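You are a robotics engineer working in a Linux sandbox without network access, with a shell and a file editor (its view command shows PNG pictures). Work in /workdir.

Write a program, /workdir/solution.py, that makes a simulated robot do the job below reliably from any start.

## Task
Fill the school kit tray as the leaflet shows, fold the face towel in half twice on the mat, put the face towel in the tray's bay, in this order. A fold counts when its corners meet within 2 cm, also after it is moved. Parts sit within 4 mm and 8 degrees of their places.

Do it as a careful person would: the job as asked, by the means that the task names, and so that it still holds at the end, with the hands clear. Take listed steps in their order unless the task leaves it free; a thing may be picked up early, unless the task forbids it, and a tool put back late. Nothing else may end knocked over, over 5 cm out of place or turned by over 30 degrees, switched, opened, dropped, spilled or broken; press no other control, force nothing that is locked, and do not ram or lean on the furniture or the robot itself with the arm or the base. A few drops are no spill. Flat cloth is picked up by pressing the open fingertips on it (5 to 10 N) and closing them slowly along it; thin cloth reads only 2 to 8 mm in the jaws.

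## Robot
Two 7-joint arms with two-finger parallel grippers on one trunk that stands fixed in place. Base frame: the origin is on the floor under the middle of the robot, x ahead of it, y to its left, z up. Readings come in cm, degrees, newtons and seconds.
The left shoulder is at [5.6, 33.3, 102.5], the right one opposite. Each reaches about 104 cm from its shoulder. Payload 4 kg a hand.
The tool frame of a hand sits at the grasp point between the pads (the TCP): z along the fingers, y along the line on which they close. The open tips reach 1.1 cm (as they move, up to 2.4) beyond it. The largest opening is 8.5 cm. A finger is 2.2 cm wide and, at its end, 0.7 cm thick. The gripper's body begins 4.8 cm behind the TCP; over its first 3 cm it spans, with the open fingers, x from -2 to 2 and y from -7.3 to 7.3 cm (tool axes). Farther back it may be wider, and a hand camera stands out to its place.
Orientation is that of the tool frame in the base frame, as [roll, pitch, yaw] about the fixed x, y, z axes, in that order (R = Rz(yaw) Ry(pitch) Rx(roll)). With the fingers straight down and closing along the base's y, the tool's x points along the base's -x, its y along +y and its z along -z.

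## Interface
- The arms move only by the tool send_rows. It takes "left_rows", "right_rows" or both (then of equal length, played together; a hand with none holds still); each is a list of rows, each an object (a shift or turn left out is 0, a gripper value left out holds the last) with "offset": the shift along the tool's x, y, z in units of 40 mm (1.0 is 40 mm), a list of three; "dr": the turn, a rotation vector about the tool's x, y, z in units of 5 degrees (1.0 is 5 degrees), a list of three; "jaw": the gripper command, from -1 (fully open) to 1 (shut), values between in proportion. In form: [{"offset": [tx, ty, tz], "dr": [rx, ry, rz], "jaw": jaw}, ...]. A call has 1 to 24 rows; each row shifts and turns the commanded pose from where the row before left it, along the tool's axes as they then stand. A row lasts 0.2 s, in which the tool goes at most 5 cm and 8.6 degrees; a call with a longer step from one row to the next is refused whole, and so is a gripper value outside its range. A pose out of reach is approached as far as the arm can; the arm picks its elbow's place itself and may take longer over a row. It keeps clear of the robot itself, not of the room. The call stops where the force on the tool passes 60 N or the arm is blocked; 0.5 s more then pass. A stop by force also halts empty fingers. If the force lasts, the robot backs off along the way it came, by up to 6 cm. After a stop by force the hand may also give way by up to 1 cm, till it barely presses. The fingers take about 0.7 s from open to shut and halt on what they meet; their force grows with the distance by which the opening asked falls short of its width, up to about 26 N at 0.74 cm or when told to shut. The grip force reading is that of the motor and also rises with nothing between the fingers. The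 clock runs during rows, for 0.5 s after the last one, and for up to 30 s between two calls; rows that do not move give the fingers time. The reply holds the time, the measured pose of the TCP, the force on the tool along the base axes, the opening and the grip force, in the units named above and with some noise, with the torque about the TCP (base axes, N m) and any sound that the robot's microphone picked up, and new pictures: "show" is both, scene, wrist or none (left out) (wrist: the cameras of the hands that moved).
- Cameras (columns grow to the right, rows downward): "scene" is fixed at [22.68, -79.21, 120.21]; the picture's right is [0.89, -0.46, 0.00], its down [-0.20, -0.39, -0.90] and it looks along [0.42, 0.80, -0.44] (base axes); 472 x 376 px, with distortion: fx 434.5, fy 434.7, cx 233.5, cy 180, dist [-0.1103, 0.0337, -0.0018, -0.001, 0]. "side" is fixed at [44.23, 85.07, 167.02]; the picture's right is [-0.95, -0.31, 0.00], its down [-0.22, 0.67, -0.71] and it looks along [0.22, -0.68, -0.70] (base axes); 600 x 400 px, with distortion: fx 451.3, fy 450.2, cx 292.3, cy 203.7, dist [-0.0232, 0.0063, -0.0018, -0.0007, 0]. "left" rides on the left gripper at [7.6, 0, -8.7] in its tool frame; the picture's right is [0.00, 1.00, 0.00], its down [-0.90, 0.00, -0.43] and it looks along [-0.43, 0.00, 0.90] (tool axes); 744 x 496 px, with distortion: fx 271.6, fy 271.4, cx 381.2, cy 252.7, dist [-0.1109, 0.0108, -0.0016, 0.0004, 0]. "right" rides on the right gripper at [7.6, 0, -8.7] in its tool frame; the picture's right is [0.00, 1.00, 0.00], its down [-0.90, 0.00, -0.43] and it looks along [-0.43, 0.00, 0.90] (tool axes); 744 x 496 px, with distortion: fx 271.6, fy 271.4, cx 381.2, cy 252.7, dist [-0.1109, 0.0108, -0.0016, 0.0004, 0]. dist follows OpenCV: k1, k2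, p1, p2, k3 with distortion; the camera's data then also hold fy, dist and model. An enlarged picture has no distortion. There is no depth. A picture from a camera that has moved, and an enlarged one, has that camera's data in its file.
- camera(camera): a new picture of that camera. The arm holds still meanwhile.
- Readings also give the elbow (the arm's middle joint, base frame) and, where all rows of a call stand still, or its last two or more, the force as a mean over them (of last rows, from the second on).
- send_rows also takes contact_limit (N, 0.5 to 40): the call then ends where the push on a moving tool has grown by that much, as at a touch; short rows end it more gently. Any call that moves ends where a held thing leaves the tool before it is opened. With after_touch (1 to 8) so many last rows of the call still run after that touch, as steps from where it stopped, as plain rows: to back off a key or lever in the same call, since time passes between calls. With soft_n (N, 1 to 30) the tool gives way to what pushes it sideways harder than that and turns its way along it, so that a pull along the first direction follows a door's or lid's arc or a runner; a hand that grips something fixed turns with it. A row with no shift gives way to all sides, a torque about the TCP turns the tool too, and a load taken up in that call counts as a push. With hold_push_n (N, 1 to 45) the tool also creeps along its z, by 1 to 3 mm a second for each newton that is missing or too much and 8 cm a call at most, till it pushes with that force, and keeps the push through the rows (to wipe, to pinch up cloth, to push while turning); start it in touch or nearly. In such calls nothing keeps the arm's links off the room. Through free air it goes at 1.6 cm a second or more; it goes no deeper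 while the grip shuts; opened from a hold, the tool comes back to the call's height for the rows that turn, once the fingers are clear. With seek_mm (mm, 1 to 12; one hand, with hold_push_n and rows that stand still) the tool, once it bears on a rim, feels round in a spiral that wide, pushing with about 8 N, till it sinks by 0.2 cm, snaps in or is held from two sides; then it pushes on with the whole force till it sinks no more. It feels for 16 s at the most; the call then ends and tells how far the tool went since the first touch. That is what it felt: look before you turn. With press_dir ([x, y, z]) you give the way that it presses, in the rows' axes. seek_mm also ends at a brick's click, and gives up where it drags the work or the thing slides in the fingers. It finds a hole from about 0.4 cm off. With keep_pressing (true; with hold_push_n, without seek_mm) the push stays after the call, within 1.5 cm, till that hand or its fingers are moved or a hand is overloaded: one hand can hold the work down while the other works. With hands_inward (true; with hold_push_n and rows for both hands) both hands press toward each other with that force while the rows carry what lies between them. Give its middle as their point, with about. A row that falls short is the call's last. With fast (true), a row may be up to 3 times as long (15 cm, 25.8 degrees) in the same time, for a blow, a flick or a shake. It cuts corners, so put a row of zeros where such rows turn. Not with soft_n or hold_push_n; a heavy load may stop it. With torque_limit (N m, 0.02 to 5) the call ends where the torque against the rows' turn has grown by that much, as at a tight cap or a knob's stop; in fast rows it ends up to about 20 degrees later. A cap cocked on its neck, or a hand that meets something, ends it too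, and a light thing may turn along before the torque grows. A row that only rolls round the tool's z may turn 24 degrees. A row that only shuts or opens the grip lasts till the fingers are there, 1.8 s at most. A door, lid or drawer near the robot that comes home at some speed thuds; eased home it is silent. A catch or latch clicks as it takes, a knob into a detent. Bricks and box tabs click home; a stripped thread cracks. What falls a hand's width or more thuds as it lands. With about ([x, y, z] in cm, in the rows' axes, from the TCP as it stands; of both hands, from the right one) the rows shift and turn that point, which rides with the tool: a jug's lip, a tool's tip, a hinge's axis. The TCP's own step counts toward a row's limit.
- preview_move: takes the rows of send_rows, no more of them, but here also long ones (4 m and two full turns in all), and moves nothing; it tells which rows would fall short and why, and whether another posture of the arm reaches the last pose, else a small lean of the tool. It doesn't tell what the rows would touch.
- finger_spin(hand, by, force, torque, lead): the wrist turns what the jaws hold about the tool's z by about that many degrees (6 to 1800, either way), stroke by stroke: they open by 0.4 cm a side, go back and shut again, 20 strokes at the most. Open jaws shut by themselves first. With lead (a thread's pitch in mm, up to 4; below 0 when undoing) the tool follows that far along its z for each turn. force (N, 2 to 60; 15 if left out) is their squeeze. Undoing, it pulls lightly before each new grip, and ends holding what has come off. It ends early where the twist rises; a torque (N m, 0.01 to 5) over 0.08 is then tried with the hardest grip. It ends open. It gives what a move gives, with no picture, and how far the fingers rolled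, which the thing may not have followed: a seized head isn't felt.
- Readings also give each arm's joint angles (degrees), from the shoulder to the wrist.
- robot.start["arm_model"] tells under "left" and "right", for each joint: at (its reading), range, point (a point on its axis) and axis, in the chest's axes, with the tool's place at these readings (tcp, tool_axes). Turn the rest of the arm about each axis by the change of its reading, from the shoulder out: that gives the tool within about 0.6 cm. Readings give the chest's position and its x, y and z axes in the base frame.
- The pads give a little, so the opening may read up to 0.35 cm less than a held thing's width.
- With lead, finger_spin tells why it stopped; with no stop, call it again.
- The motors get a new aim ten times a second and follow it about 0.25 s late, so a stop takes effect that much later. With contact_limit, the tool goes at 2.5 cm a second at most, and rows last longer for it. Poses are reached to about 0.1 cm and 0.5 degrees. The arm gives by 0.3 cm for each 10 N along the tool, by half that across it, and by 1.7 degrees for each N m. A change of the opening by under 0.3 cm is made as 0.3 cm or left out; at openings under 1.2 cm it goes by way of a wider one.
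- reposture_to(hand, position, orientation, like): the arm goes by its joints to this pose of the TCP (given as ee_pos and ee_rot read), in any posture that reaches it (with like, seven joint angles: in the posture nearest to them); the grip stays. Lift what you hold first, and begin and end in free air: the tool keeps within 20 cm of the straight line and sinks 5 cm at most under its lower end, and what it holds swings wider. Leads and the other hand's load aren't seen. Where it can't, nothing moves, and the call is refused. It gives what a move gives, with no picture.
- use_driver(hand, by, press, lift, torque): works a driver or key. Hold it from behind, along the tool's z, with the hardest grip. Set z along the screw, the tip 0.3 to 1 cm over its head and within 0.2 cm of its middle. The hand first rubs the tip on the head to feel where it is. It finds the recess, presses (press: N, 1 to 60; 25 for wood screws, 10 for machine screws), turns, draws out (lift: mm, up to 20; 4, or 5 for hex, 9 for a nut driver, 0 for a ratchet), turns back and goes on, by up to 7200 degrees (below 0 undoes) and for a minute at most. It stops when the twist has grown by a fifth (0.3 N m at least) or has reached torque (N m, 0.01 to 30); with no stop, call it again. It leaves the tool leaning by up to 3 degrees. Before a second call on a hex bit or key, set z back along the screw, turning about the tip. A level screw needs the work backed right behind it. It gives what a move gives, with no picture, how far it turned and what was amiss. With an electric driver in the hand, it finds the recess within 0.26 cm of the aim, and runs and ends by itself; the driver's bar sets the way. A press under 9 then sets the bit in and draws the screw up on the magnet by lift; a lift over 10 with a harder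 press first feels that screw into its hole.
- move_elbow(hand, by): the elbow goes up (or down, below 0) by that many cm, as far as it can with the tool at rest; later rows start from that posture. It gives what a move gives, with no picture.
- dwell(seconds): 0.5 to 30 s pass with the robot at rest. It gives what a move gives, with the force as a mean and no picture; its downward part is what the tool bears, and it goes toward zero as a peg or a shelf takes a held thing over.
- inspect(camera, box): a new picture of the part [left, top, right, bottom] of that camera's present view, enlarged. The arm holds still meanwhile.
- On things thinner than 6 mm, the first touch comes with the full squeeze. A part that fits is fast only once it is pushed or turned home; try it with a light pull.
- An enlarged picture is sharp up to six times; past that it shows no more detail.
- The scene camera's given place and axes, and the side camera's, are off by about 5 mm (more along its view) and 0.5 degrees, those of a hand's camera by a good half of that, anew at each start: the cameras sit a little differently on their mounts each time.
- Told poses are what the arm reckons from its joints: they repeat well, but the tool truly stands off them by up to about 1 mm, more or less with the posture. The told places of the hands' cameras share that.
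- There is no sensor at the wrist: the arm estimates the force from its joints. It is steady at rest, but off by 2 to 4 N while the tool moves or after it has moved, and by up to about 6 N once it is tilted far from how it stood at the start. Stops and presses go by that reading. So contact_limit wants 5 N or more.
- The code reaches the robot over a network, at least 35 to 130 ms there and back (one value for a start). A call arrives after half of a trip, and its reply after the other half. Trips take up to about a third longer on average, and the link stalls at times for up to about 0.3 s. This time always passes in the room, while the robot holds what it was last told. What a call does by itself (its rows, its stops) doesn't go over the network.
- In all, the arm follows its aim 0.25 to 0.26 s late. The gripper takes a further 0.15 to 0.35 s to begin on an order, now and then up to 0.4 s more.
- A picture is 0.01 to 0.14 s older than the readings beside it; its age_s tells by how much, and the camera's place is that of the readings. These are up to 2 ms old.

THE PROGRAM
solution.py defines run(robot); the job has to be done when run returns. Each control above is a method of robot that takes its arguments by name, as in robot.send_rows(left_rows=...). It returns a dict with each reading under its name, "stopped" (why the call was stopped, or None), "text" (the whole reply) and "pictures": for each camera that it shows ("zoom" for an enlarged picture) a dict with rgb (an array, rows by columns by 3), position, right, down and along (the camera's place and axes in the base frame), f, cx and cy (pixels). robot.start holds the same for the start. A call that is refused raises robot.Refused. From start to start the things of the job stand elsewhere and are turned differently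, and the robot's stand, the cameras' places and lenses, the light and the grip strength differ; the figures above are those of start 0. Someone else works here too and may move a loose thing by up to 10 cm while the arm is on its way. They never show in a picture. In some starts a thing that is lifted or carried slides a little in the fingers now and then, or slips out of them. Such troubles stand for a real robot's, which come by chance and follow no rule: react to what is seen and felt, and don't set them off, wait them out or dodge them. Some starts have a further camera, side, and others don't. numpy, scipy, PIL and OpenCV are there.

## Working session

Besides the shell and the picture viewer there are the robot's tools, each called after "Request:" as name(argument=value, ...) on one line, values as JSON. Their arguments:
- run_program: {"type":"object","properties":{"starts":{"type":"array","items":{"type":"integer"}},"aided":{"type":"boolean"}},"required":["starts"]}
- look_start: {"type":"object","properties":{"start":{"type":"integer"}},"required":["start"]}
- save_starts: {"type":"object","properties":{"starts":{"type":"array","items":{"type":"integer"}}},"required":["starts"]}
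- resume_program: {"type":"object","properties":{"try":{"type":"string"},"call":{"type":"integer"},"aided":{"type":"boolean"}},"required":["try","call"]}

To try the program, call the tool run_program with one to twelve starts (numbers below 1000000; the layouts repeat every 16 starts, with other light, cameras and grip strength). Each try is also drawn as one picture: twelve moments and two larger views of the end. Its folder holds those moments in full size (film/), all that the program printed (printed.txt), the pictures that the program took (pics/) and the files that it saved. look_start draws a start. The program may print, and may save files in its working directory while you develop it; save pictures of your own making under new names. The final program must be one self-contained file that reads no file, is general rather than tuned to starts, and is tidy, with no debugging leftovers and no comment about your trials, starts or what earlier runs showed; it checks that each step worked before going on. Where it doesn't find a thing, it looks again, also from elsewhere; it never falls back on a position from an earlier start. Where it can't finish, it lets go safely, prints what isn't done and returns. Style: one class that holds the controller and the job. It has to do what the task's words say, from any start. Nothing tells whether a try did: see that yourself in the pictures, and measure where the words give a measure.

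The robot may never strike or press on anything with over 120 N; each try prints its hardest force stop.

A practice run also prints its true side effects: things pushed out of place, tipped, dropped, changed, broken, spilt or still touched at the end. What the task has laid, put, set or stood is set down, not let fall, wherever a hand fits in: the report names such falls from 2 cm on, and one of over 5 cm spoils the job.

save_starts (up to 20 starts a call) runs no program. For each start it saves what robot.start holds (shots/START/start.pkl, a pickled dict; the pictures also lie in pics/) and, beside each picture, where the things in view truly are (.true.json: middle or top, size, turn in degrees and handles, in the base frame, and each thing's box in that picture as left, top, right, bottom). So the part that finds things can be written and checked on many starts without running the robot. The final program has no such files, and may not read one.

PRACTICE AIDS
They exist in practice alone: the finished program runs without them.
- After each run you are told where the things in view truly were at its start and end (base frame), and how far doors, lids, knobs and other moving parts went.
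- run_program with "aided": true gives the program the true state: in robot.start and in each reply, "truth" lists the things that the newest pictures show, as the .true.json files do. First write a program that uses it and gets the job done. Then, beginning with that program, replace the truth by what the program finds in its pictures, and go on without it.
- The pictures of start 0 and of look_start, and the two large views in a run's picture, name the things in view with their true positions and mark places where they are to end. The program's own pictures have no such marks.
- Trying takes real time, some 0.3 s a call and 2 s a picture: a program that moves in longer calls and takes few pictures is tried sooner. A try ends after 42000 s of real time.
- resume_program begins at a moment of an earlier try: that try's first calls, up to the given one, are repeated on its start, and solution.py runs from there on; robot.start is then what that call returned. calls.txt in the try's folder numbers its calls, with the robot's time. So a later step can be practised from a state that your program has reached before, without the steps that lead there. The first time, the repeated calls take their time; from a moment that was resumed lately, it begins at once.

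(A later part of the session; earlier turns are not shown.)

```bash
cd /workdir/src; cat c_see.py d_plan.py
```

```text
    # ------------------------------------------------------------------ seeing

    def view(self, hand, pose, picture=None):
        """What a hand's camera shows from a pose of that hand."""
        poses = {hand: pose, OTHER[hand]: self.pose(OTHER[hand])}
        hands = [(hand_shape(round(self.width(each), 1)), poses[each], .03) for each in HANDS]
        return View(picture or self.robot.start['pictures'][hand], pose @ self.mount[hand], hands)

    def look(self, hand, points=None):
        """A picture from a hand's camera at rest: all of its view, or enlarged round some points."""
        self.call('dwell', seconds=.5)
        pose = self.pose(hand)
        if points is None:
            return self.view(hand, pose, self.call('camera', camera=hand)['pictures'][hand])
        wide = self.view(hand, pose)
        pixels = np.clip(wide.project(points), 0, wide.size)
        least = max(.17, 4.5 / norm(points - wide.pose.p).min())
        half = wide.size / 2 * np.clip(((np.ptp(pixels, axis=0) + 24) / wide.size).max(), least, .9)
        centre = np.clip((pixels.min(0) + pixels.max(0)) / 2, half, wide.size - half)
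        box = np.r_[centre - half, centre + half].astype(int).tolist()
        return self.view(hand, pose, self.call('inspect', camera=hand, box=box)['pictures']['zoom'])

    def calibrate(self, hand):
        """Finds how a camera sits on its hand, from the open fingers against the towel."""
        for u in (-2, 4, -8):
            over = self.bench.apply([u, MAT[1], 24])
            self.travel(hand, self.within_reach(hand, Pose(over, tool(heading(over - SHOULDER[hand]), 33))), width=8.5)
            view = self.look(hand, (self.pose(hand) @ FINGERS_FRAME).apply(OPEN_FINGERS.points))
            view.hands, fingers = [], self.pose(hand) @ FINGERS_FRAME
            seen, support = fit(OPEN_FINGERS, fingers, view.pose, (.25, .25, .5, .1, .1, .3), [view], [])
            if support > .55:
                self.mount[hand] = FINGERS_FRAME @ seen.inverse() @ view.pose
                return
        raise Failed('the %s camera does not see its fingers' % hand)

    def in_sight(self, without):
        """The things that may hide a part, or the tray, as (shape, pose, margin)."""
        things = [(part_shape(part), pose, .03 if part in self.seated else .15)
                  for part, pose in self.places.items() if part is not without]
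        things += [(part_shape(part), self.pose(hand) @ grip.tool.inverse(), .3)
                   for hand, (part, grip) in self.held.items() if part is not without]
        things += [(STAND, self.stand, .15)] if self.stand else []
        return things + ([(BLOCK, self.tray, .05), (WALLS, self.tray, .1)] if without else [])

    def fit_tray(self, guess, view, spread=(.4, .4, .15, .2, .2, 1.5)):
        return fit(BLOCK, guess, guess @ BLOCK_TOP, spread, [view], self.in_sight(None))

    def set_tray(self, pose):
        top = pose @ BLOCK_TOP
        self.tray = place(*top.p[:2], TABLE + TRAY_HEIGHT, heading(top.R[:, 0])) @ BLOCK_TOP.inverse()
        self.places.update({part: self.seat(part) for part in self.seated})

    def locate_tray(self, views):
        """Searches pictures for the tray; tells whether it is in one."""
        points = box_points((-14.8, -9.8, .2), (14.8, 9.8, 3.3), 5.)
        guesses = spot(points, place(z=TABLE), views, [view.match('teal') for view in views], lambda p: p[:, 0] > 20)
        fits = [self.fit_tray(guess @ place(yaw=yaw), view, (.8, .8, .3, .2, .2, 3))
                for _, guess in guesses[:2] for yaw in (0, 180) for view in views if view.shows(guess.p)]
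        pose, support = max(fits, key=lambda found: found[1], default=(None, 0))
        if support > .5:
            self.set_tray(pose)
        return support > .5

    def measure_tray(self, hand):
        """Brings the tray's pose up to date from where a hand stands."""
        for _ in range(2):
            pose, support = self.fit_tray(self.tray, self.look(hand, self.tray.apply(BLOCK.points)))
            if support > .55:
                return self.set_tray(pose)
            self.locate_tray([self.look(hand)])
        raise Failed('the tray is not to be seen')

    def ground(self, point):
        """The height on which a thing would lie at a point."""
        u, v, _ = self.tray.local(point)
        if abs(u) < 15 and abs(v) < 10:
            return TABLE + (TRAY_HEIGHT if u > 5 else FLOOR)
        return TABLE + TOWEL_THICKNESS * (np.abs(self.bench.local(point) - MAT)[:2].max() < TOWEL / 2)

    def on_table(self, points):
        u, v, _ = self.bench.local(points).T
        return (u > -27) & (v > -15) & (v < 103) & (u < np.where((v > 1) & (v < 61), 19, 43))

    def fit_part(self, part, guess, views, spread):
        """Fits a part that stands or lies; the notebook stands in its stand."""
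        others = self.in_sight(part) + [(STAND, guess, .3)] * int(part is NOTEBOOK and guess.R[2, 2] > .9)
        pose, support = fit(part_shape(part), guess, Pose(middle(part, guess), np.eye(3)), spread, views, others)
        if part.round and pose.R[2, 2] < .9:
            pose = pose @ place(yaw=heading(-pose.R[2]))
        return pose, support

    def locate(self, part, views, stances, spread=(.5, .5, .15, .5, .5, 10)):
        """Searches pictures for a part in some stances; returns (how sure, pose)."""
        covered = [self.bench.apply(LEAFLET)]
        covered += [pose.apply(part_points(other, 50.) * 1.05) for other, pose in self.places.items() if other is not part]
        matches = [view.match(part.colour, covered if part.colour == 'white' else []) for view in views]

        def tried(guess):
            if guess.R[2, 2] > .9 and guess.R[:, 0] @ self.bench.R[:, 0] < 0:  # what stands faces the robot
                guess = guess @ place(yaw=180)
            pose, support = self.fit_part(part, guess, views, spread)
            body = pose.apply(coloured_points(part, pose.R))[None]
            cover = [view.covers(match, body)[0] for view, match in zip(views, matches)]
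            return support * min(1, max(cover) / .7) * np.clip(min(cover) / .25, 0, 1), pose

        found = [(0., None)]
        for stance in stances:
            points = coloured_points(part, stance.R)
            for _, guess in spot(points, stance.shifted((TABLE + .3) * UP), views, matches, self.on_table):
                centre = guess.apply(points.mean(0))
                if part is not NOTEBOOK or stance.R[2, 2] < .9:
                    guess = guess.shifted((self.ground(centre) - TABLE - .3) * UP)
                found.append(tried(guess))
                if part.round and part.cap < part.size[2] and stance.R[2, 2] < .9:
                    found.append(tried(reversed_ends(part, guess).shifted((part.size[2] - part.cap) * guess.R[:, 2])))
        best = max(found, key=lambda option: option[0])
        return max(best, tried(best[1]), key=lambda option: option[0]) if best[0] else best

    def free_hand(self, pose):
        """The empty hand that is nearest to a pose; the other one makes room for it."""
        hand = min((hand for hand in HANDS if hand not in self.held), key=lambda hand: norm(wrist_offset(hand, pose)))
        self.park(OTHER[hand])
        return hand

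    def survey(self, near):
        """Yields pictures of the bench from above, the last three at a time: first near a point, then farther off."""
        spots = [self.bench @ Pose(np.array([u, v, 25.]), tool(0, 32))
                 for u, v in ((-16, -5), (-5, 8), (-16, 24), (-5, 40), (-16, 56), (-5, 76), (-16, 86), (4, 66))]
        views = []
        for pose in sorted(spots, key=lambda pose: norm((pose.p + 9 * self.bench.R[:, 0] - near)[:2])):
            hand = self.free_hand(pose)
            self.travel(hand, self.within_reach(hand, pose), width=8.5)
            views.append(self.look(hand))
            yield views[-3:]

    def examine(self, part, point):
        """Looks from three sides at a point where a part may be; tells whether it has found its pose."""
        hand = self.free_hand(Pose(point, tool(0)))
        azimuth, views = heading(point - SHOULDER[hand]), []
        for offset in ((-3, -8, 0), (-15, 0, 0), (-3, 8, 0)):
            pose = Pose(at(point + rz(azimuth) @ offset, CLEAR + 2), tool(azimuth, 25))
            self.travel(hand, self.within_reach(hand, pose), width=8.5)
            views.append(self.look(hand, point + circle(part.size[2] + 8)))
        seat, support = self.fit_seated(part, views)
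        if support > .5 and seat:
            self.seated.append(part)
            self.set_tray(self.tray)
            return True
        found = [self.locate(part, views, stances(part), (.5, .5, .4, 3, 3, 10))]
        if found[0][0] < .65:
            found.append(self.locate(part, views, stances(part, (-22, 22)), (.7, .7, 1, 9, 9, 10)))
        sure, pose = max(found, key=lambda option: option[0])
        if sure > .4:
            self.places[part] = self.head_first(part, pose, views) if pose.R[2, 2] < .7 else pose
        return sure > .4

    @staticmethod
    def head_first(part, pose, views):
        """Tells the ends of a lying part apart: toward its foot it shows more green."""
        lead = 0.
        for view in views:
            eye = pose.local(view.pose.p) - part.size[2] / 2 * UP
            face = flat(eye) * part.size[0] / 2 if part.round else np.sign(eye[0]) * part.size[0] / 2 * X
            across = np.linspace(-.4, .4, 15)[:, None] * part.size[1] * np.cross(UP, unit(face))
            green = view.read(view.rgb[..., 1], view.project(pose.apply([face + across + share * part.size[2] * UP for share in (.27, .73)])))
            lead += unit(eye) @ unit(face) * (green[0].mean() - green[1].mean())
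        return pose if lead > 0 else reversed_ends(part, pose)

    def fit_seated(self, part, views):
        """Whether a part, looked for in its socket, stands on the socket's floor; and how well the views bear that out."""
        seat = self.seat(part)
        pose, support = fit(part_shape(part), seat, seat @ place(z=2.), (.12, .12, .4, 2, 2, 1), views, self.in_sight(part))
        offset = seat.local(pose.p)
        return norm(offset[:2]) < .5 and abs(offset[2]) < .4, support

    def find_strays(self):
        """Finds the parts that have fallen or been moved."""
        for part, near in list(self.astray.items()):
            tried = [near] if part in self.places else []
            self.places.pop(part, None)
            if not (tried and self.examine(part, near)):
                for views in self.survey(near):
                    sure, pose = max((self.locate(part, some, stances(part)) for some in (views[-1:], views[-2:])), key=lambda option: option[0])
                    if sure > .25 and all(norm(middle(part, pose) - point) > 4 for point in tried):
                        tried.append(middle(part, pose))
                        if self.examine(part, tried[-1]):
                            break
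                else:
                    raise Failed('the %s is not to be found' % part.name)
            if part is NOTEBOOK and self.places[part].R[2, 2] > .9 and part not in self.seated:
                self.stand = self.places[part]
            del self.astray[part]

    def find_loose_parts(self):
        """Finds the parts that stand on the bench, the notebook in its stand."""
        for views in self.survey(self.bench.apply([0, 65, 0])):
            for part in sorted(set(LEAFLET_ORDER) - set(self.places), key=lambda part: part is ERASER) * (len(views) > 1):
                sure, pose = self.locate(part, views, [place()])
                if sure > .52:
                    self.places[part] = pose
            if len(self.places) == len(LEAFLET_ORDER):
                break
        self.stand = self.places.get(NOTEBOOK)
        self.astray = {part: self.bench.apply([0, 65, 0]) for part in LEAFLET_ORDER if part not in self.places}

    def watch(self, hand):
        """Takes the idle hand to where its camera sees, from the side, what the other hand holds."""
        worker = self.pose(OTHER[hand])
        part, grip = self.held[OTHER[hand]]
        where = worker @ grip.tool.inverse()
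        arm = joints(OTHER[hand], worker)
        arm[1] = self.state[OTHER[hand] + '_elbow']
        arm, options = polyline(arm, 5.), []
        furniture = np.vstack([points for points, _ in self.obstacles(self.tray, {}, None)[:2]])
        for azimuth, distance, aside, lean in itertools.product(range(-135, 136, 15), (32, 42, 54, 68), (-35, 0, 35), (35, 55)):
            along = rz(azimuth)[:, 0]
            pose = Pose(at(where.p - distance * along, CLEAR + 3), tool(azimuth + aside, lean))
            cost = strain(hand, pose) + 8 * (1 - abs(along @ worker.R[:, 1])) + distance / 10
            if cost < np.inf and self.view(hand, pose).shows(where.apply([[0, 0, -5], [0, 0, 7]])).all():
                own = polyline(joints(hand, pose), 5.)
                cost += above(-norm(own[:, None] - arm).min(), -26, 3) + above(-norm(own[:, None] - furniture).min(), -16, 2)
                options.append((cost + above(-own[6:, 0].min(), -25, 3), pose))
        shape, best = part_shape(part), []
        for cost, pose in sorted(options, key=lambda option: option[0])[:25]:
            shown = shape.points[shape.edges(where, self.view(hand, pose), self.in_sight(part))]
            best.append((cost + 10 / (1 + (shown[:, 2] < .1).sum() / 3), pose))
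        if best:
            self.travel(hand, cheapest(best)[1], width=8.5)

    def measure_held(self, hand, at_tray):
        """Measures how a part sits in the fingers; at the tray, returns the tray's pose as that hand sees it."""
        part, grip = self.held[hand]
        if self.width(hand) < grip.width - .5:
            raise Failed('the %s is no longer in the fingers' % part.name)
        points = (self.pose(hand) @ grip.tool.inverse()).apply(part_points(part, 50.))
        points = np.vstack([points, self.tray.apply(BLOCK.points)]) if at_tray else np.vstack([points - 2 * UP, points])
        own, side = self.look(hand, points), self.look(OTHER[hand], points)
        tray = None
        if at_tray:
            tray, support = self.fit_tray(self.tray, own)
            if support < .45:
                raise Failed('the tray is not where it was')
            self.set_tray(tray)
            seen, support = fit(BLOCK, tray, side.pose, (.1, .1, .1, .25, .25, .25), [side], self.in_sight(None))
            side.pose = tray @ seen.inverse() @ side.pose if support > .35 else side.pose
        pose = self.pose(hand)
        for doubt in (1, 3):
            where, support = fit(part_shape(part), pose @ grip.tool.inverse(), pose.shifted(pose.R[:, 2]),
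                                 (.35 * doubt, .07, .35 * doubt, .5, 4 * doubt, .5), [own, side], self.in_sight(part))
            if support > .4:
                self.held[hand] = part, grip._replace(tool=where.inverse() @ pose)
                return tray
        raise Failed('the %s does not sit in the fingers as it should' % part.name)

    # ------------------------------------------------------------------ choosing grips

    def seat(self, part, tray=None):
        return (tray or self.tray) @ place(*part.socket, FLOOR)

    def obstacles(self, tray, places, without):
        """What a hand has to keep clear of, as (points, wanted gap) for each thing; the cabinet comes first."""
        rim = box_points((-15, -10, TRAY_HEIGHT), (5, 10, TRAY_HEIGHT), 1.)
        rim = rim[np.abs(rim[:, :2] - BAY[:2]).max(1) > 9.5]
        block = box_points((5, -10, TRAY_HEIGHT), (15, 10, TRAY_HEIGHT), 1.)
        leaflet = box_points((0, 1, 0), (0, 61, 29), 2.5) @ turn(Y, 30).T + LEAFLET[0, 0] * X
        cabinet = box_points((-2, -40, 0), (30, -24, 50), 3.)
        things = [(self.bench.apply(cabinet), 3.), (self.bench.apply(leaflet), 1.5), (tray.apply(rim), .8), (tray.apply(block), .3)]
        if self.stand:
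            things.append((self.stand.apply(box_points((-2.2, -5.3, 0), (2.2, 5.3, 3), 1.)), 1.2))
        return things + [(pose.apply(part_points(part)), 1.2) for part, pose in places.items() if part is not without]

    @staticmethod
    def grips(part, lying):
        """The ways to hold a part by its upper end; for one that lies, also with the fingertips short of its far side."""
        found = []
        depths = (1.9,) if part is ERASER else (3.,) if part is NOTEBOOK else (3.2, 2.2)
        sides = (0,) if part.round else (90, 270) if part is NOTEBOOK else (0, 90, 180, 270)
        for azimuth, lean, depth in itertools.product(sides, (-45, -30, -15, 0, 10, 20, 27, 35, 42, 50, 60), depths):
            width, breadth, R = part.size[azimuth % 180 == 0], part.size[azimuth % 180 > 0], tool(azimuth, lean)
            sine, cosine = abs(R[2, 0]), abs(R[2, 2])
            beyond = min(1.2 * sine, breadth / 2 - .15 - 1.1 * cosine) if lying and abs(lean) > 40 else 1.2 * sine
            ends = (part.size[2] - depth + 1.1 * sine) * UP + beyond * flat(R[:, 2])
            for aside in (-2.9, 2.9) if part is NOTEBOOK else (0,):
                if aside * R[1, 2] <= 1e-6:
                    pose = Pose(ends + aside * Y - tip(width) * R[:, 2], R)
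                    cost = (lean / 40) ** 2 + 2 * (depths[0] - depth) + width / 3
                    skews = (0, -1, 1, -1.6, 1.6) if part is NOTEBOOK else (0,)
                    found += [Grip(pose, width, lean, skew, cost + 10 * abs(skew)) for skew in skews]
        return found

    @staticmethod
    def taking_pose(source, grip):
        """Where the hand goes to take a part; a skew grip leans toward one face to gain reach."""
        pose = source @ grip.tool
        toward = grip.skew * np.sign(grip.tool.R[1, 2])
        return Pose(pose.p, source.R @ rz(7 * toward) @ turn(Y, -3 * grip.skew) @ grip.tool.R) if grip.skew else pose

    @staticmethod
    def opening(grip, taking):
        return min(8.5, grip.width + (1.6 if taking else .7))

    def grip_cost(self, hand, grip, where, things, taking):
        """How awkward and how tight it is for a hand to take or leave a part at a pose."""
        pose = self.taking_pose(where, grip) if taking else where @ grip.tool
        cost, width = strain(hand, pose), self.opening(grip, taking)
        if cost == np.inf:
            return cost
        middles, halves = hand_boxes(width)
        if (pose.apply(middles)[:, 2] - halves @ np.abs(pose.R[2])).min() < TABLE + .05:
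            return np.inf
        for points, wanted in things:
            gap = hand_gap(pose, width, points)
            cost += 8 * above(-gap, -wanted, wanted) + 100 * (gap < .15)
        return cost

    @staticmethod
    def alike(part, pose):
        """The poses in which a part looks and fits the same."""
        turns = range(0, 360, 15) if part.round else (0, 180) if part is CRAYONS else (0,)
        return [pose @ place(yaw=angle) for angle in turns]

    def best_ends(self, part, holds, pose, things, taking):
        """For each hold (hand, grip) that works, the best of a part's like poses: {number: (cost, pose)}."""
        ends = {i: cheapest((self.grip_cost(*hold, where, things, taking), where) for where in self.alike(part, pose))
                for i, hold in enumerate(holds) if taking or not hold[1].skew}
        return {i: end for i, end in ends.items() if end[0] < np.inf}

    def plan(self, part, tray, places):
        """The best way for a part to its socket, as (cost, legs), with as few changes of grip as will do."""
        things = self.obstacles(tray, places, part)
        holds = list(itertools.product(HANDS, self.grips(part, part in places and places[part].R[2, 2] < .7)))
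        if self.held:
            holds += [(hand, grip._replace(skew=0)) for hand, (_, grip) in self.held.items()]
            ways = {len(holds) - 1: (0, [Leg(*holds[-1], None, None)])}
        else:
            ways = {i: (cost + holds[i][1].cost, [Leg(*holds[i], where, None)])
                    for i, (cost, where) in self.best_ends(part, holds, places[part], things, True).items()}
        leaves = self.best_ends(part, holds, self.seat(part, tray), things, False)
        best = np.inf, None
        for good_enough in (8, 30, np.inf):
            best = cheapest([best] + [(cost + leaves[i][0] + above(abs(holds[i][1].lean - 8), 12, 10), ending(legs, leaves[i][1]))
                                      for i, (cost, legs) in ways.items() if i in leaves])
            if best[0] <= good_enough:
                return best
            ways = self.handovers(ways, holds) if part is NOTEBOOK else self.stopovers(ways, holds, part, tray, things)

    def stopovers(self, ways, holds, part, tray, things):
        """Carries ways on by standing the part in the bay, or on a free spot of the bench, and taking it anew."""
        everything = np.vstack([points for points, _ in things])
        free = [spot for spot in (self.bench @ place(u, v) for v in (57, 64, 72, 80) for u in (-13, -6))
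                if norm(everything[:, :2] - spot.p[:2]).min() > 6.5]
        spots = [(0, tray @ place(-4, 1.5, FLOOR))] + [(3, spot) for spot in free[:1]]
        longer = {}
        for (extra, spot), yaw in itertools.product(spots, (0,) if part.round else range(0, 180 if part is CRAYONS else 360, 15)):
            near = [thing for thing in things if norm(thing[0] - spot.p).min() < 22]
            stops = self.alike(part, spot @ place(yaw=yaw))
            arrival = np.inf, None
            for (cost, legs), stop in itertools.product(sorted(ways.values(), key=lambda way: way[0]), stops):
                if cost < arrival[0]:
                    arrival = cheapest([arrival, (cost + self.grip_cost(*legs[-1][:2], stop, near, False), ending(legs, stop))])
            for (i, (hand, grip)), stop in itertools.product(enumerate(holds), stops):
                cost, known = arrival[0] + extra + SECOND_GRIP + grip.cost, longer.get(i, (np.inf,))[0]
                if cost < known:
                    cost += self.grip_cost(hand, grip, stop, near, True)
                    if cost < known:
                        longer[i] = cost, arrival[1] + [Leg(hand, grip, stop, None)]
        return longer

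    def handovers(self, ways, holds):
        """Carries ways on by passing the notebook from hand to hand in the air."""
        meetings = [self.bench @ place(-8, v, 6, yaw) for v in (22, 32) for yaw in range(0, 360, 15)]
        strains = np.array([[strain(hand, meeting @ grip.tool) for meeting in meetings] for hand, grip in holds])
        across = np.array([meeting.R[1] for meeting in meetings])
        longer = {}
        for i, (cost, legs) in sorted(ways.items(), key=lambda item: item[1][0]):
            giver, first = holds[i]
            points = first.tool.apply(hand_points(first.width, 2.5))
            for j, (taker, second) in enumerate(holds):
                apart = across @ (second.tool.R[:, 2] - first.tool.R[:, 2]) * SIDE[giver]
                effort = cost + SECOND_GRIP + second.cost + strains[i] + strains[j] + above(-apart, -.8, .25)
                known = longer.get(j, (np.inf,))[0]
                if giver == taker or second.skew or effort.min() >= known:
                    continue
                gap = min(hand_gap(second.tool.shifted(-back * second.tool.R[:, 2]), 3.5, points) for back in (0, 3, 6))
                total, meeting = effort.min() + above(-gap, -2.5, 1), meetings[effort.argmin()]
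                if gap > 1 and total < known:
                    longer[j] = total, ending(legs, meeting) + [Leg(taker, second, meeting, None)]
        return longer
```

```bash
cd /workdir/src; cat e_parts.py dev.py dev2.py x3.py x4.py
```

```text
    # ------------------------------------------------------------------ filling the tray

    def find_bench(self):
        """Finds the tray, whose first place gives the bench its frame, and calibrates the cameras over it."""
        for azimuth in (0, 40, -40):
            self.move({hand: Pose(np.array([46, 28 * SIDE[hand], 107.]), tool(azimuth, 25)) for hand in HANDS}, width=8.5)
            if self.locate_tray([self.look(hand) for hand in HANDS]):
                break
        else:
            raise Failed('the tray is not to be seen')
        self.bench = self.tray
        for hand in ('right', 'left'):
            self.park(OTHER[hand])
            self.calibrate(hand)
        self.measure_tray('left')
        self.bench = self.tray

    def shift_tray(self, goal):
        """Slides the tray to a pose, holding the front wall of its bay."""
        def wall(tray, side):
            return tray @ Pose(np.array([-14.8, 0, 1.4 + tip(0)]), tool(90 * side))

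        _, (hand, side) = cheapest((strain(hand, wall(self.tray, side)) + strain(hand, wall(goal, side)), (hand, side))
                                   for hand in HANDS for side in (-1, 1))
        self.park(OTHER[hand])
        for _ in range(4):
            self.travel(hand, wall(self.tray, side).shifted(14 * UP), width=2.6)
            self.measure_tray(hand)
            if norm(self.tray.p - goal.p) < 1.5 and angle_between(self.tray, goal) < 5:
                return
            self.travel(hand, wall(self.tray, side).shifted(3 * UP))
            if not self.move({hand: wall(self.tray, side)}, contact_limit=12):
                continue
            self.grip(hand, 0)
            if self.width(hand) > .1:
                self.follow({hand: self.line(hand, self.pose(hand), wall(goal, side), .7, 1.5)})
                self.set_tray(goal)
            self.grip(hand, 2.6)
        raise Failed('the tray does not slide')

    def hover(self, hand, pose):
        """A pose right over another, from which the hand looks without touching anything."""
        tops = [where.apply(part_points(part, 50.))[:, 2].max() for part, where in self.places.items()
                if norm((where.p - pose.p)[:2]) < 20]
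        return self.within_reach(hand, self.raised(hand, pose.shifted(2 * UP), max(tops + [TABLE + 8]) + 1.5))

    def check_bench(self, hand):
        """Makes sure that the loose parts in a hand's view are still where they were seen."""
        view = self.look(hand)
        for part, pose in self.places.items():
            shape = part_shape(part)
            if part not in self.seated and len(shape.edges(pose, view, self.in_sight(part))) > len(shape.points) / 5 \
                    and norm((pose.p - self.pose(hand).p)[:2]) < 20 \
                    and self.fit_part(part, pose, [view], (.25, .25, .1, .5, .5, 3))[1] < .25:
                raise Moved(part)

    def take(self, part, leg):
        """Looks at a part from close by, takes it and lifts it off."""
        hand, grip = leg.hand, leg.grip
        likeness = self.places[part].inverse() @ leg.source
        self.travel(hand, self.hover(hand, self.taking_pose(leg.source, grip)), width=self.opening(grip, True))
        self.check_bench(hand)
        view = self.look(hand, self.places[part].apply(part_points(part, 50.) * [1.6, 1.2, 1]))
        tilt = .3 if self.places[part].R[2, 2] > .99 else 2
        where, support = self.fit_part(part, self.places[part], [view], (.3, .3, .08, tilt, tilt, .1 if part.round and tilt < 1 else 4))
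        if support < .45:
            raise Moved(part)
        self.places[part] = where
        goal, here = self.taking_pose(where @ likeness, grip), self.pose(hand)
        level = self.within_reach(hand, Pose(at(goal.p, here.p[2]), goal.R))
        self.follow({hand: self.line(hand, here, level, 1.) + self.line(hand, level, goal.shifted(3.6 * UP), 2.)})
        if not self.move({hand: goal}, .5, contact_limit=12) and norm(self.pose(hand).p - goal.p) > .5:
            self.rise(hand, 4)
            raise Failed('the hand met something on its way to the ' + part.name)
        self.grip(hand, grip.width - .7)
        if abs(self.width(hand) - grip.width + .15) > .45:
            self.grip(hand, self.opening(grip, True))
            self.rise(hand, 4)
            raise Failed('the jaws missed the ' + part.name)
        del self.places[part]
        self.held[hand] = part, grip
        self.rise(hand, 4 if part is NOTEBOOK else 1.5, .8)

    def holding(self, hand, where):
        """The pose of a hand that puts the part that it holds at a pose."""
        return where @ self.held[hand][1].tool

    def let_go(self, hand):
        part, grip = self.held.pop(hand)
        self.places[part] = self.pose(hand) @ grip.tool.inverse()
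        self.grip(hand, self.opening(grip, False))
        self.rise(hand, 3.6)

    def stand_down(self, hand, where):
        """Stands the held part upright on a level surface."""
        self.travel(hand, self.holding(hand, where).shifted(4 * UP))
        self.watch(OTHER[hand])
        self.measure_held(hand, False)
        self.move({hand: self.holding(hand, where).shifted(.8 * UP)}, 1.)
        self.move({hand: self.holding(hand, where)}, .2, contact_limit=8)
        self.let_go(hand)

    def pass_on(self, giver, where, grip):
        """Passes the held notebook to the other hand."""
        taker = OTHER[giver]
        self.travel(giver, self.holding(giver, where))
        self.watch(taker)
        self.measure_held(giver, False)
        self.move({giver: self.holding(giver, where)}, 1.)
        goal = where @ grip.tool
        back = goal.shifted(-6 * goal.R[:, 2])
        self.travel(taker, back.shifted(-8 * SIDE[giver] * Y), width=3.)
        if not (self.move({taker: back}, 2.) and self.move({taker: goal}, contact_limit=12)):
            self.move({taker: back}, 2.)
            raise Failed('the hands do not meet')
        self.grip(taker, 0)
        if self.width(taker) < .25:
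            self.grip(taker, 3.)
            self.move({taker: back}, 2.)
            raise Failed('the jaws missed the notebook')
        self.held[taker] = self.held.pop(giver)[0], grip
        self.grip(giver, 3.)
        here = self.pose(giver)
        clear = here.shifted(-6 * here.R[:, 2])
        self.follow({giver: self.line(giver, here, clear, 1.5) + self.line(giver, clear, clear.shifted(8 * SIDE[giver] * Y))})

    def insert(self, hand, likeness):
        """Lowers the held part into its socket, and sees that it has entered before it goes all the way."""
        part, depth = self.held[hand][0], TRAY_HEIGHT - FLOOR

        def over(tray, height, aside=(0, 0)):
            return self.holding(hand, self.seat(part, tray) @ place(*aside, height) @ likeness)

        self.travel(hand, over(self.tray, depth + 2.5))
        self.watch(OTHER[hand])
        for aside in ((0, 0), (0, 0), (.12, 0), (-.12, 0), (0, .2), (0, -.2)):
            tray = self.measure_held(hand, True)
            self.move({hand: over(tray, depth + 1.2, aside)}, 1.)
            self.move({hand: over(tray, depth + .4, aside)}, .4)
            self.move({hand: over(tray, depth - .9, aside)}, .2, contact_limit=8)
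            tray = self.measure_held(hand, True)
            foot = self.seat(part, tray).inverse() @ self.pose(hand) @ self.held[hand][1].tool.inverse()
            if foot.apply(part_points(part, 50.))[:, 2].min() < depth - .5 and foot.R[2, 2] > np.cos(np.radians(4)):
                self.move({hand: over(tray, .05)}, .4, contact_limit=10)
                self.let_go(hand)
                return self.check_seat(part, hand)
            self.rise(hand, 2.5)
        raise Failed('the %s does not enter its socket' % part.name)

    def check_seat(self, part, hand):
        """Looks with both hands whether a part stands on the floor of its socket."""
        self.move({hand: self.within_reach(hand, self.pose(hand).shifted(3 * UP))})
        points = np.vstack([self.seat(part).apply(part_points(part, 50.)), self.tray.apply(BLOCK.points)])
        views = [self.look(each, points) for each in (hand, OTHER[hand])]
        for view in views:
            seen, support = self.fit_tray(self.tray, view)
            view.pose = self.tray @ seen.inverse() @ view.pose if support > .4 else view.pose
        seated, support = self.fit_seated(part, views)
        if not seated or support < .4:
            raise Moved(part)
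        self.seated.append(part)
        self.set_tray(self.tray)

    def put_in(self, part):
        _, legs = self.plan(part, self.tray, self.places)
        if legs is None:
            raise Failed('no hand can take the ' + part.name)
        for leg, following in zip(legs, legs[1:] + [None]):
            self.park(OTHER[leg.hand])
            if leg.hand not in self.held:
                self.take(part, leg)
            if following is None:
                self.insert(leg.hand, self.seat(part).inverse() @ leg.target)
            elif part is NOTEBOOK:
                self.pass_on(leg.hand, leg.target, following.grip)
            else:
                self.stand_down(leg.hand, leg.target)

    def empty_hands(self):
        """Sets down in the bay whatever a hand still holds."""
        for hand, (part, grip) in list(self.held.items()):
            with contextlib.suppress(Failed):
                self.park(OTHER[hand])
                pose = self.pose(hand)
                points = (pose @ grip.tool.inverse()).apply(part_points(part, 50.))
                self.travel(hand, pose.shifted(self.tray.apply(BAY + 4.5 * UP) - at(points.mean(0), points[:, 2].min())))
                self.move({hand: self.pose(hand).shifted(-4.3 * UP)}, .3, contact_limit=6)
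            if hand in self.held:
                self.let_go(hand)
                self.astray[part] = middle(part, self.places[part])

    def fill_tray(self):
        self.find_loose_parts()
        self.shift_tray(self.bench @ place(-PULL))
        for part in LEAFLET_ORDER:
            troubles = []
            while part not in self.seated:
                try:
                    self.recover(troubles)
                    if part not in self.seated:
                        self.put_in(part)
                except Failed as trouble:
                    troubles.append(trouble)
                    if len(troubles) > 7:
                        raise
        self.shift_tray(self.bench)

    def recover(self, troubles):
        """Finds anew what failed steps may have moved; after two failures in a row a held part is set down."""
        if troubles and isinstance(troubles[-1], Moved):
            part = troubles[-1].part
            self.astray[part] = middle(part, self.places[part])
        for hand, (part, grip) in list(self.held.items()):
            if self.width(hand) < grip.width - .5 or isinstance(troubles[-1], Slipped):
                self.astray[part] = at(self.pose(hand).p, TABLE)
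                del self.held[hand]
        if len(troubles) % 2 == 0 and NOTEBOOK in self.seated:
            self.empty_hands()
        if troubles:
            over = self.tray @ Pose(np.array([-6, 0, 22.]), tool(0, 32))
            hand = self.free_hand(over)
            self.travel(hand, self.within_reach(hand, over), width=8.5)
            self.measure_tray(hand)
        self.find_strays()


import pickle, time, builtins
np.set_printoptions(suppress=True, precision=2, linewidth=220)
_log = open('log.txt', 'w')
def log(*a): builtins.print(*a, file=_log, flush=True)
TRUE = {NOTEBOOK: 'yellow squared notebook', ERASER: 'eraser', HIGHLIGHTER: 'highlighter', CRAYONS: 'crayon box', TUBE: 'pencil tube', GLUE: 'glue stick'}
def txt(pose): return '%s yaw %.1f tilt %.1f' % (pose.p, heading(pose.R[:, 0]), np.degrees(np.arccos(min(1, pose.R[2, 2]))))
class Logged(KitPacker):
    n = 0; tag = ''
    def __init__(self, robot):
        super().__init__(robot); self.shots = []; self.t0 = time.time(); self.known = {}; self.note(robot.start)
    def note(self, r):
        for t in r.get('truth', []): self.known[t['name']] = t
    def call(self, control, **a):
        self.n += 1
        slip = None
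        try: r = super().call(control, **a)
        except self.robot.Refused as e:
            log(self.n, control, 'REFUSED', e); raise
        except Failed as e:
            slip = e; r = self.state; r['pictures'] = {}
        self.note(r)
        extra = [l for l in r['text'].split('\n') if not l.startswith(('left_', 'right_', 'time', 'chest', 'truth')) and 'joints allow' not in l]
        for h in HANDS:
            if h + '_rows' in a or a.get('hand') == h:
                s = self.state
                log(self.n, 't%.0f' % s['time'], control[:4], len(a.get(h + '_rows', [])), h[0].upper(), self.pose(h).p, 'F', s[h + '_contact_force'], 'w', s[h + '_grip_width'], s[h + '_grip_force'], 'q', np.round(s[h + '_joint angles']).astype(int).tolist(), r['stopped'] or '', *extra)
        for cam, p in (r.get('pictures') or {}).items():
            self.shots.append(dict(n=self.n, cam=cam, of=a.get('camera', cam), box=a.get('box'), tag=self.tag, pic={k: v for k, v in p.items() if k != 'rgb'}, truth=r.get('truth'),
                                   poses={h: tuple(self.pose(h)) for h in HANDS}, widths={h: self.width(h) for h in HANDS}, tray=self.tray and tuple(self.tray),
                                   places={q.name: tuple(v) for q, v in self.places.items()}, extra=getattr(self, 'extra', None)))
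            pickle.dump(self.shots, open('shots.pkl', 'wb'))
            log(self.n, 'picture', cam, self.tag)
        if slip: raise slip
        return r
    def follow(self, paths, **k):
        ok = super().follow(paths, **k)
        for h, p in paths.items():
            e = p[-1].inverse() @ self.pose(h)
            a = Rotation.from_matrix(e.R).as_rotvec(degrees=True) @ p[-1].R.T
            log('      err', self.pose(h).p - p[-1].p, a)
        return ok
    def plan(self, part, tray, places):
        c, legs = super().plan(part, tray, places)
        log('PLAN', part.name, '%.0f' % c, ' + '.join('%s lean %d az %d->%d skew %g' % (l.hand, l.grip.lean, heading(((l.source or l.target) @ l.grip.tool).R[:, 1]) + 90, heading((l.target @ l.grip.tool).R[:, 1]) + 90, l.grip.skew) for l in legs or []))
        return c, legs
    def tp(self, part):
        t = self.known.get(TRUE[part])
        return t and (np.array(t['centre']), t['tilt'], t['yaw'])
    def cmp(self, part, pose):
        t = self.tp(part)
        return '%s %s' % (part.name, txt(pose)) + (' | centre err %s true tilt %s yaw %s' % (pose.apply(part.size[2] / 2 * UP) - t[0], t[1], t[2]) if t else '')
    def step(self, name, *a):
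        self.tag = name; log('==', name, *a, 'real %.0f' % (time.time() - self.t0))
    def set_tray(self, pose):
        super().set_tray(pose); b = self.known.get("tray's bay")
        log('   tray', txt(self.tray), *(('err', self.tray.apply(BAY)[:2] - b['top'][:2], '%.1f' % wrap(heading(self.tray.R[:, 0]) - b['yaw'] - 90, 180)) if b else ()))
    def calibrate(self, hand):
        self.step('calibrate'); old = self.mount[hand]; super().calibrate(hand); d = old.inverse() @ self.mount[hand]
        log('   mount', hand, d.p, Rotation.from_matrix(d.R).as_rotvec(degrees=True))
    def find_loose_parts(self):
        self.step('survey'); super().find_loose_parts()
        for p in self.places: log('   found', self.cmp(p, self.places[p]))
    def examine(self, part, point):
        self.step('examine', part.name, point); r = super().examine(part, point)
        log('   examined', r and self.cmp(part, self.places[part])); return r
    def unwind(self, hand): self.step('unwind'); print('[unwind]', end=' '); super().unwind(hand)
    def locate(self, part, *a):
        r = super().locate(part, *a); log('   locate', part.name, '%.2f' % r[0], r[1] and txt(r[1])); return r
    def shift_tray(self, goal): self.step('shift'); super().shift_tray(goal)
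    def take(self, part, leg): self.step('take ' + part.name); super().take(part, leg)
    def insert(self, hand, likeness): self.step('insert'); super().insert(hand, likeness)
    def pass_on(self, *a): self.step('pass'); super().pass_on(*a)
    def stand_down(self, *a): self.step('stand down'); super().stand_down(*a)
    def check_seat(self, part, hand):
        self.step('check seat')
        try: super().check_seat(part, hand)
        finally: log('RESULT', self.cmp(part, self.seat(part)))
    def measure_held(self, hand, at_tray):
        part, old = self.held[hand]; r = super().measure_held(hand, at_tray); new = self.held[hand][1]
        d = old.tool.inverse() @ new.tool
        log('   HELD', self.cmp(part, self.pose(hand) @ new.tool.inverse()), 'change', d.p, Rotation.from_matrix(d.R).as_rotvec(degrees=True)); return r
    def recover(self, troubles):
        if troubles: self.step('recover', troubles[-1]); print('[%d: %s]' % (len(self.seated), troubles[-1]), end=' ')
        super().recover(troubles)
    def mark(self, tag, hand=None):
        if hand: self.tag = tag; self.call('camera', camera=hand)
        t = self.known.get('face towel')
        if not t: return
        C = np.array(t['own_corners']); sp = norm(C[:, None, :2] - C[None, :, :2]).max()
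        log('TOWEL', tag, C.tolist(), t['top_z'], t['lies_open'], 'spread %.1f' % sp); self.marks[tag] = C; return sp
    marks = {}
    def see_towel(self, around, height):
        self.step('see towel'); r = super().see_towel(around, height); log('   cloth', txt(r[1]), r[2]); self.mark('seen%.1f' % height); return r
    def see_corner(self, hand, frame, x, y, expected, height):
        self.tag = 'corner'; r = super().see_corner(hand, frame, x, y, expected, height); t = self.known.get('face towel')
        if t:
            d = (r - np.array(t['own_corners'])) @ frame.R; log('   CORNER', hand, x, y, 'vs expected', (r - expected) @ frame.R, 'vs truth', *[(i, d[i, :2]) for i in range(4) if norm(d[i, :2]) < 4])
        return r
    def stance(self, *a):
        r = super().stance(*a); return r
P = dict(iv=1.2, iu=1.6, slack=.1, slack2=0, steer=1, short1=4.2, shift=1.2, pos=7.4, ins=2.3, short2=4., skew=0, w3=8.4, off3=.5, hi=9, x3=-3., z3=2.2, rel=1.2, wrel=5.5)
_fit = fit
def fit(shape, pose, frame, spread, views, others):
    t = time.process_time(); r = _fit(shape, pose, frame, spread, views, others); d = frame.inverse() @ r[0] @ pose.inverse() @ frame
    if len(views) < 3 and spread[0] != .5: log('      fit support %.2f' % r[1], d.p, Rotation.from_matrix(d.R).as_rotvec(degrees=True), '%.1fs' % (time.process_time() - t))
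    return r
def run(robot):
    import traceback
    b = Logged(robot)
    try:
        b.find_bench(); b.fill_tray()
        for h in HANDS: b.park(h)
    except Exception as e:
        log(traceback.format_exc()); print('ERROR', repr(e))
    print('seated', len(b.seated), 'calls', b.n, 'sim', b.state['time'], 'real', round(time.time() - b.t0))
def run(robot):
    import traceback
    b = Logged(robot); rng = np.random.default_rng(int(abs(robot.start['pictures']['scene']['position'][0]) * 100))
    for k, v in VARY.items(): P[k] = float(rng.choice(v))
    log('P', P)
    try:
        b.find_bench()
        around, side = b.first_fold()
        around = b.second_fold(around, side)
        bay = b.stow(around)
        b.mark('final', 'right')
    except Exception as e:
        log(traceback.format_exc()); print('ERROR', repr(e))
    print('real', round(time.time() - b.t0))
VARY = {}
```

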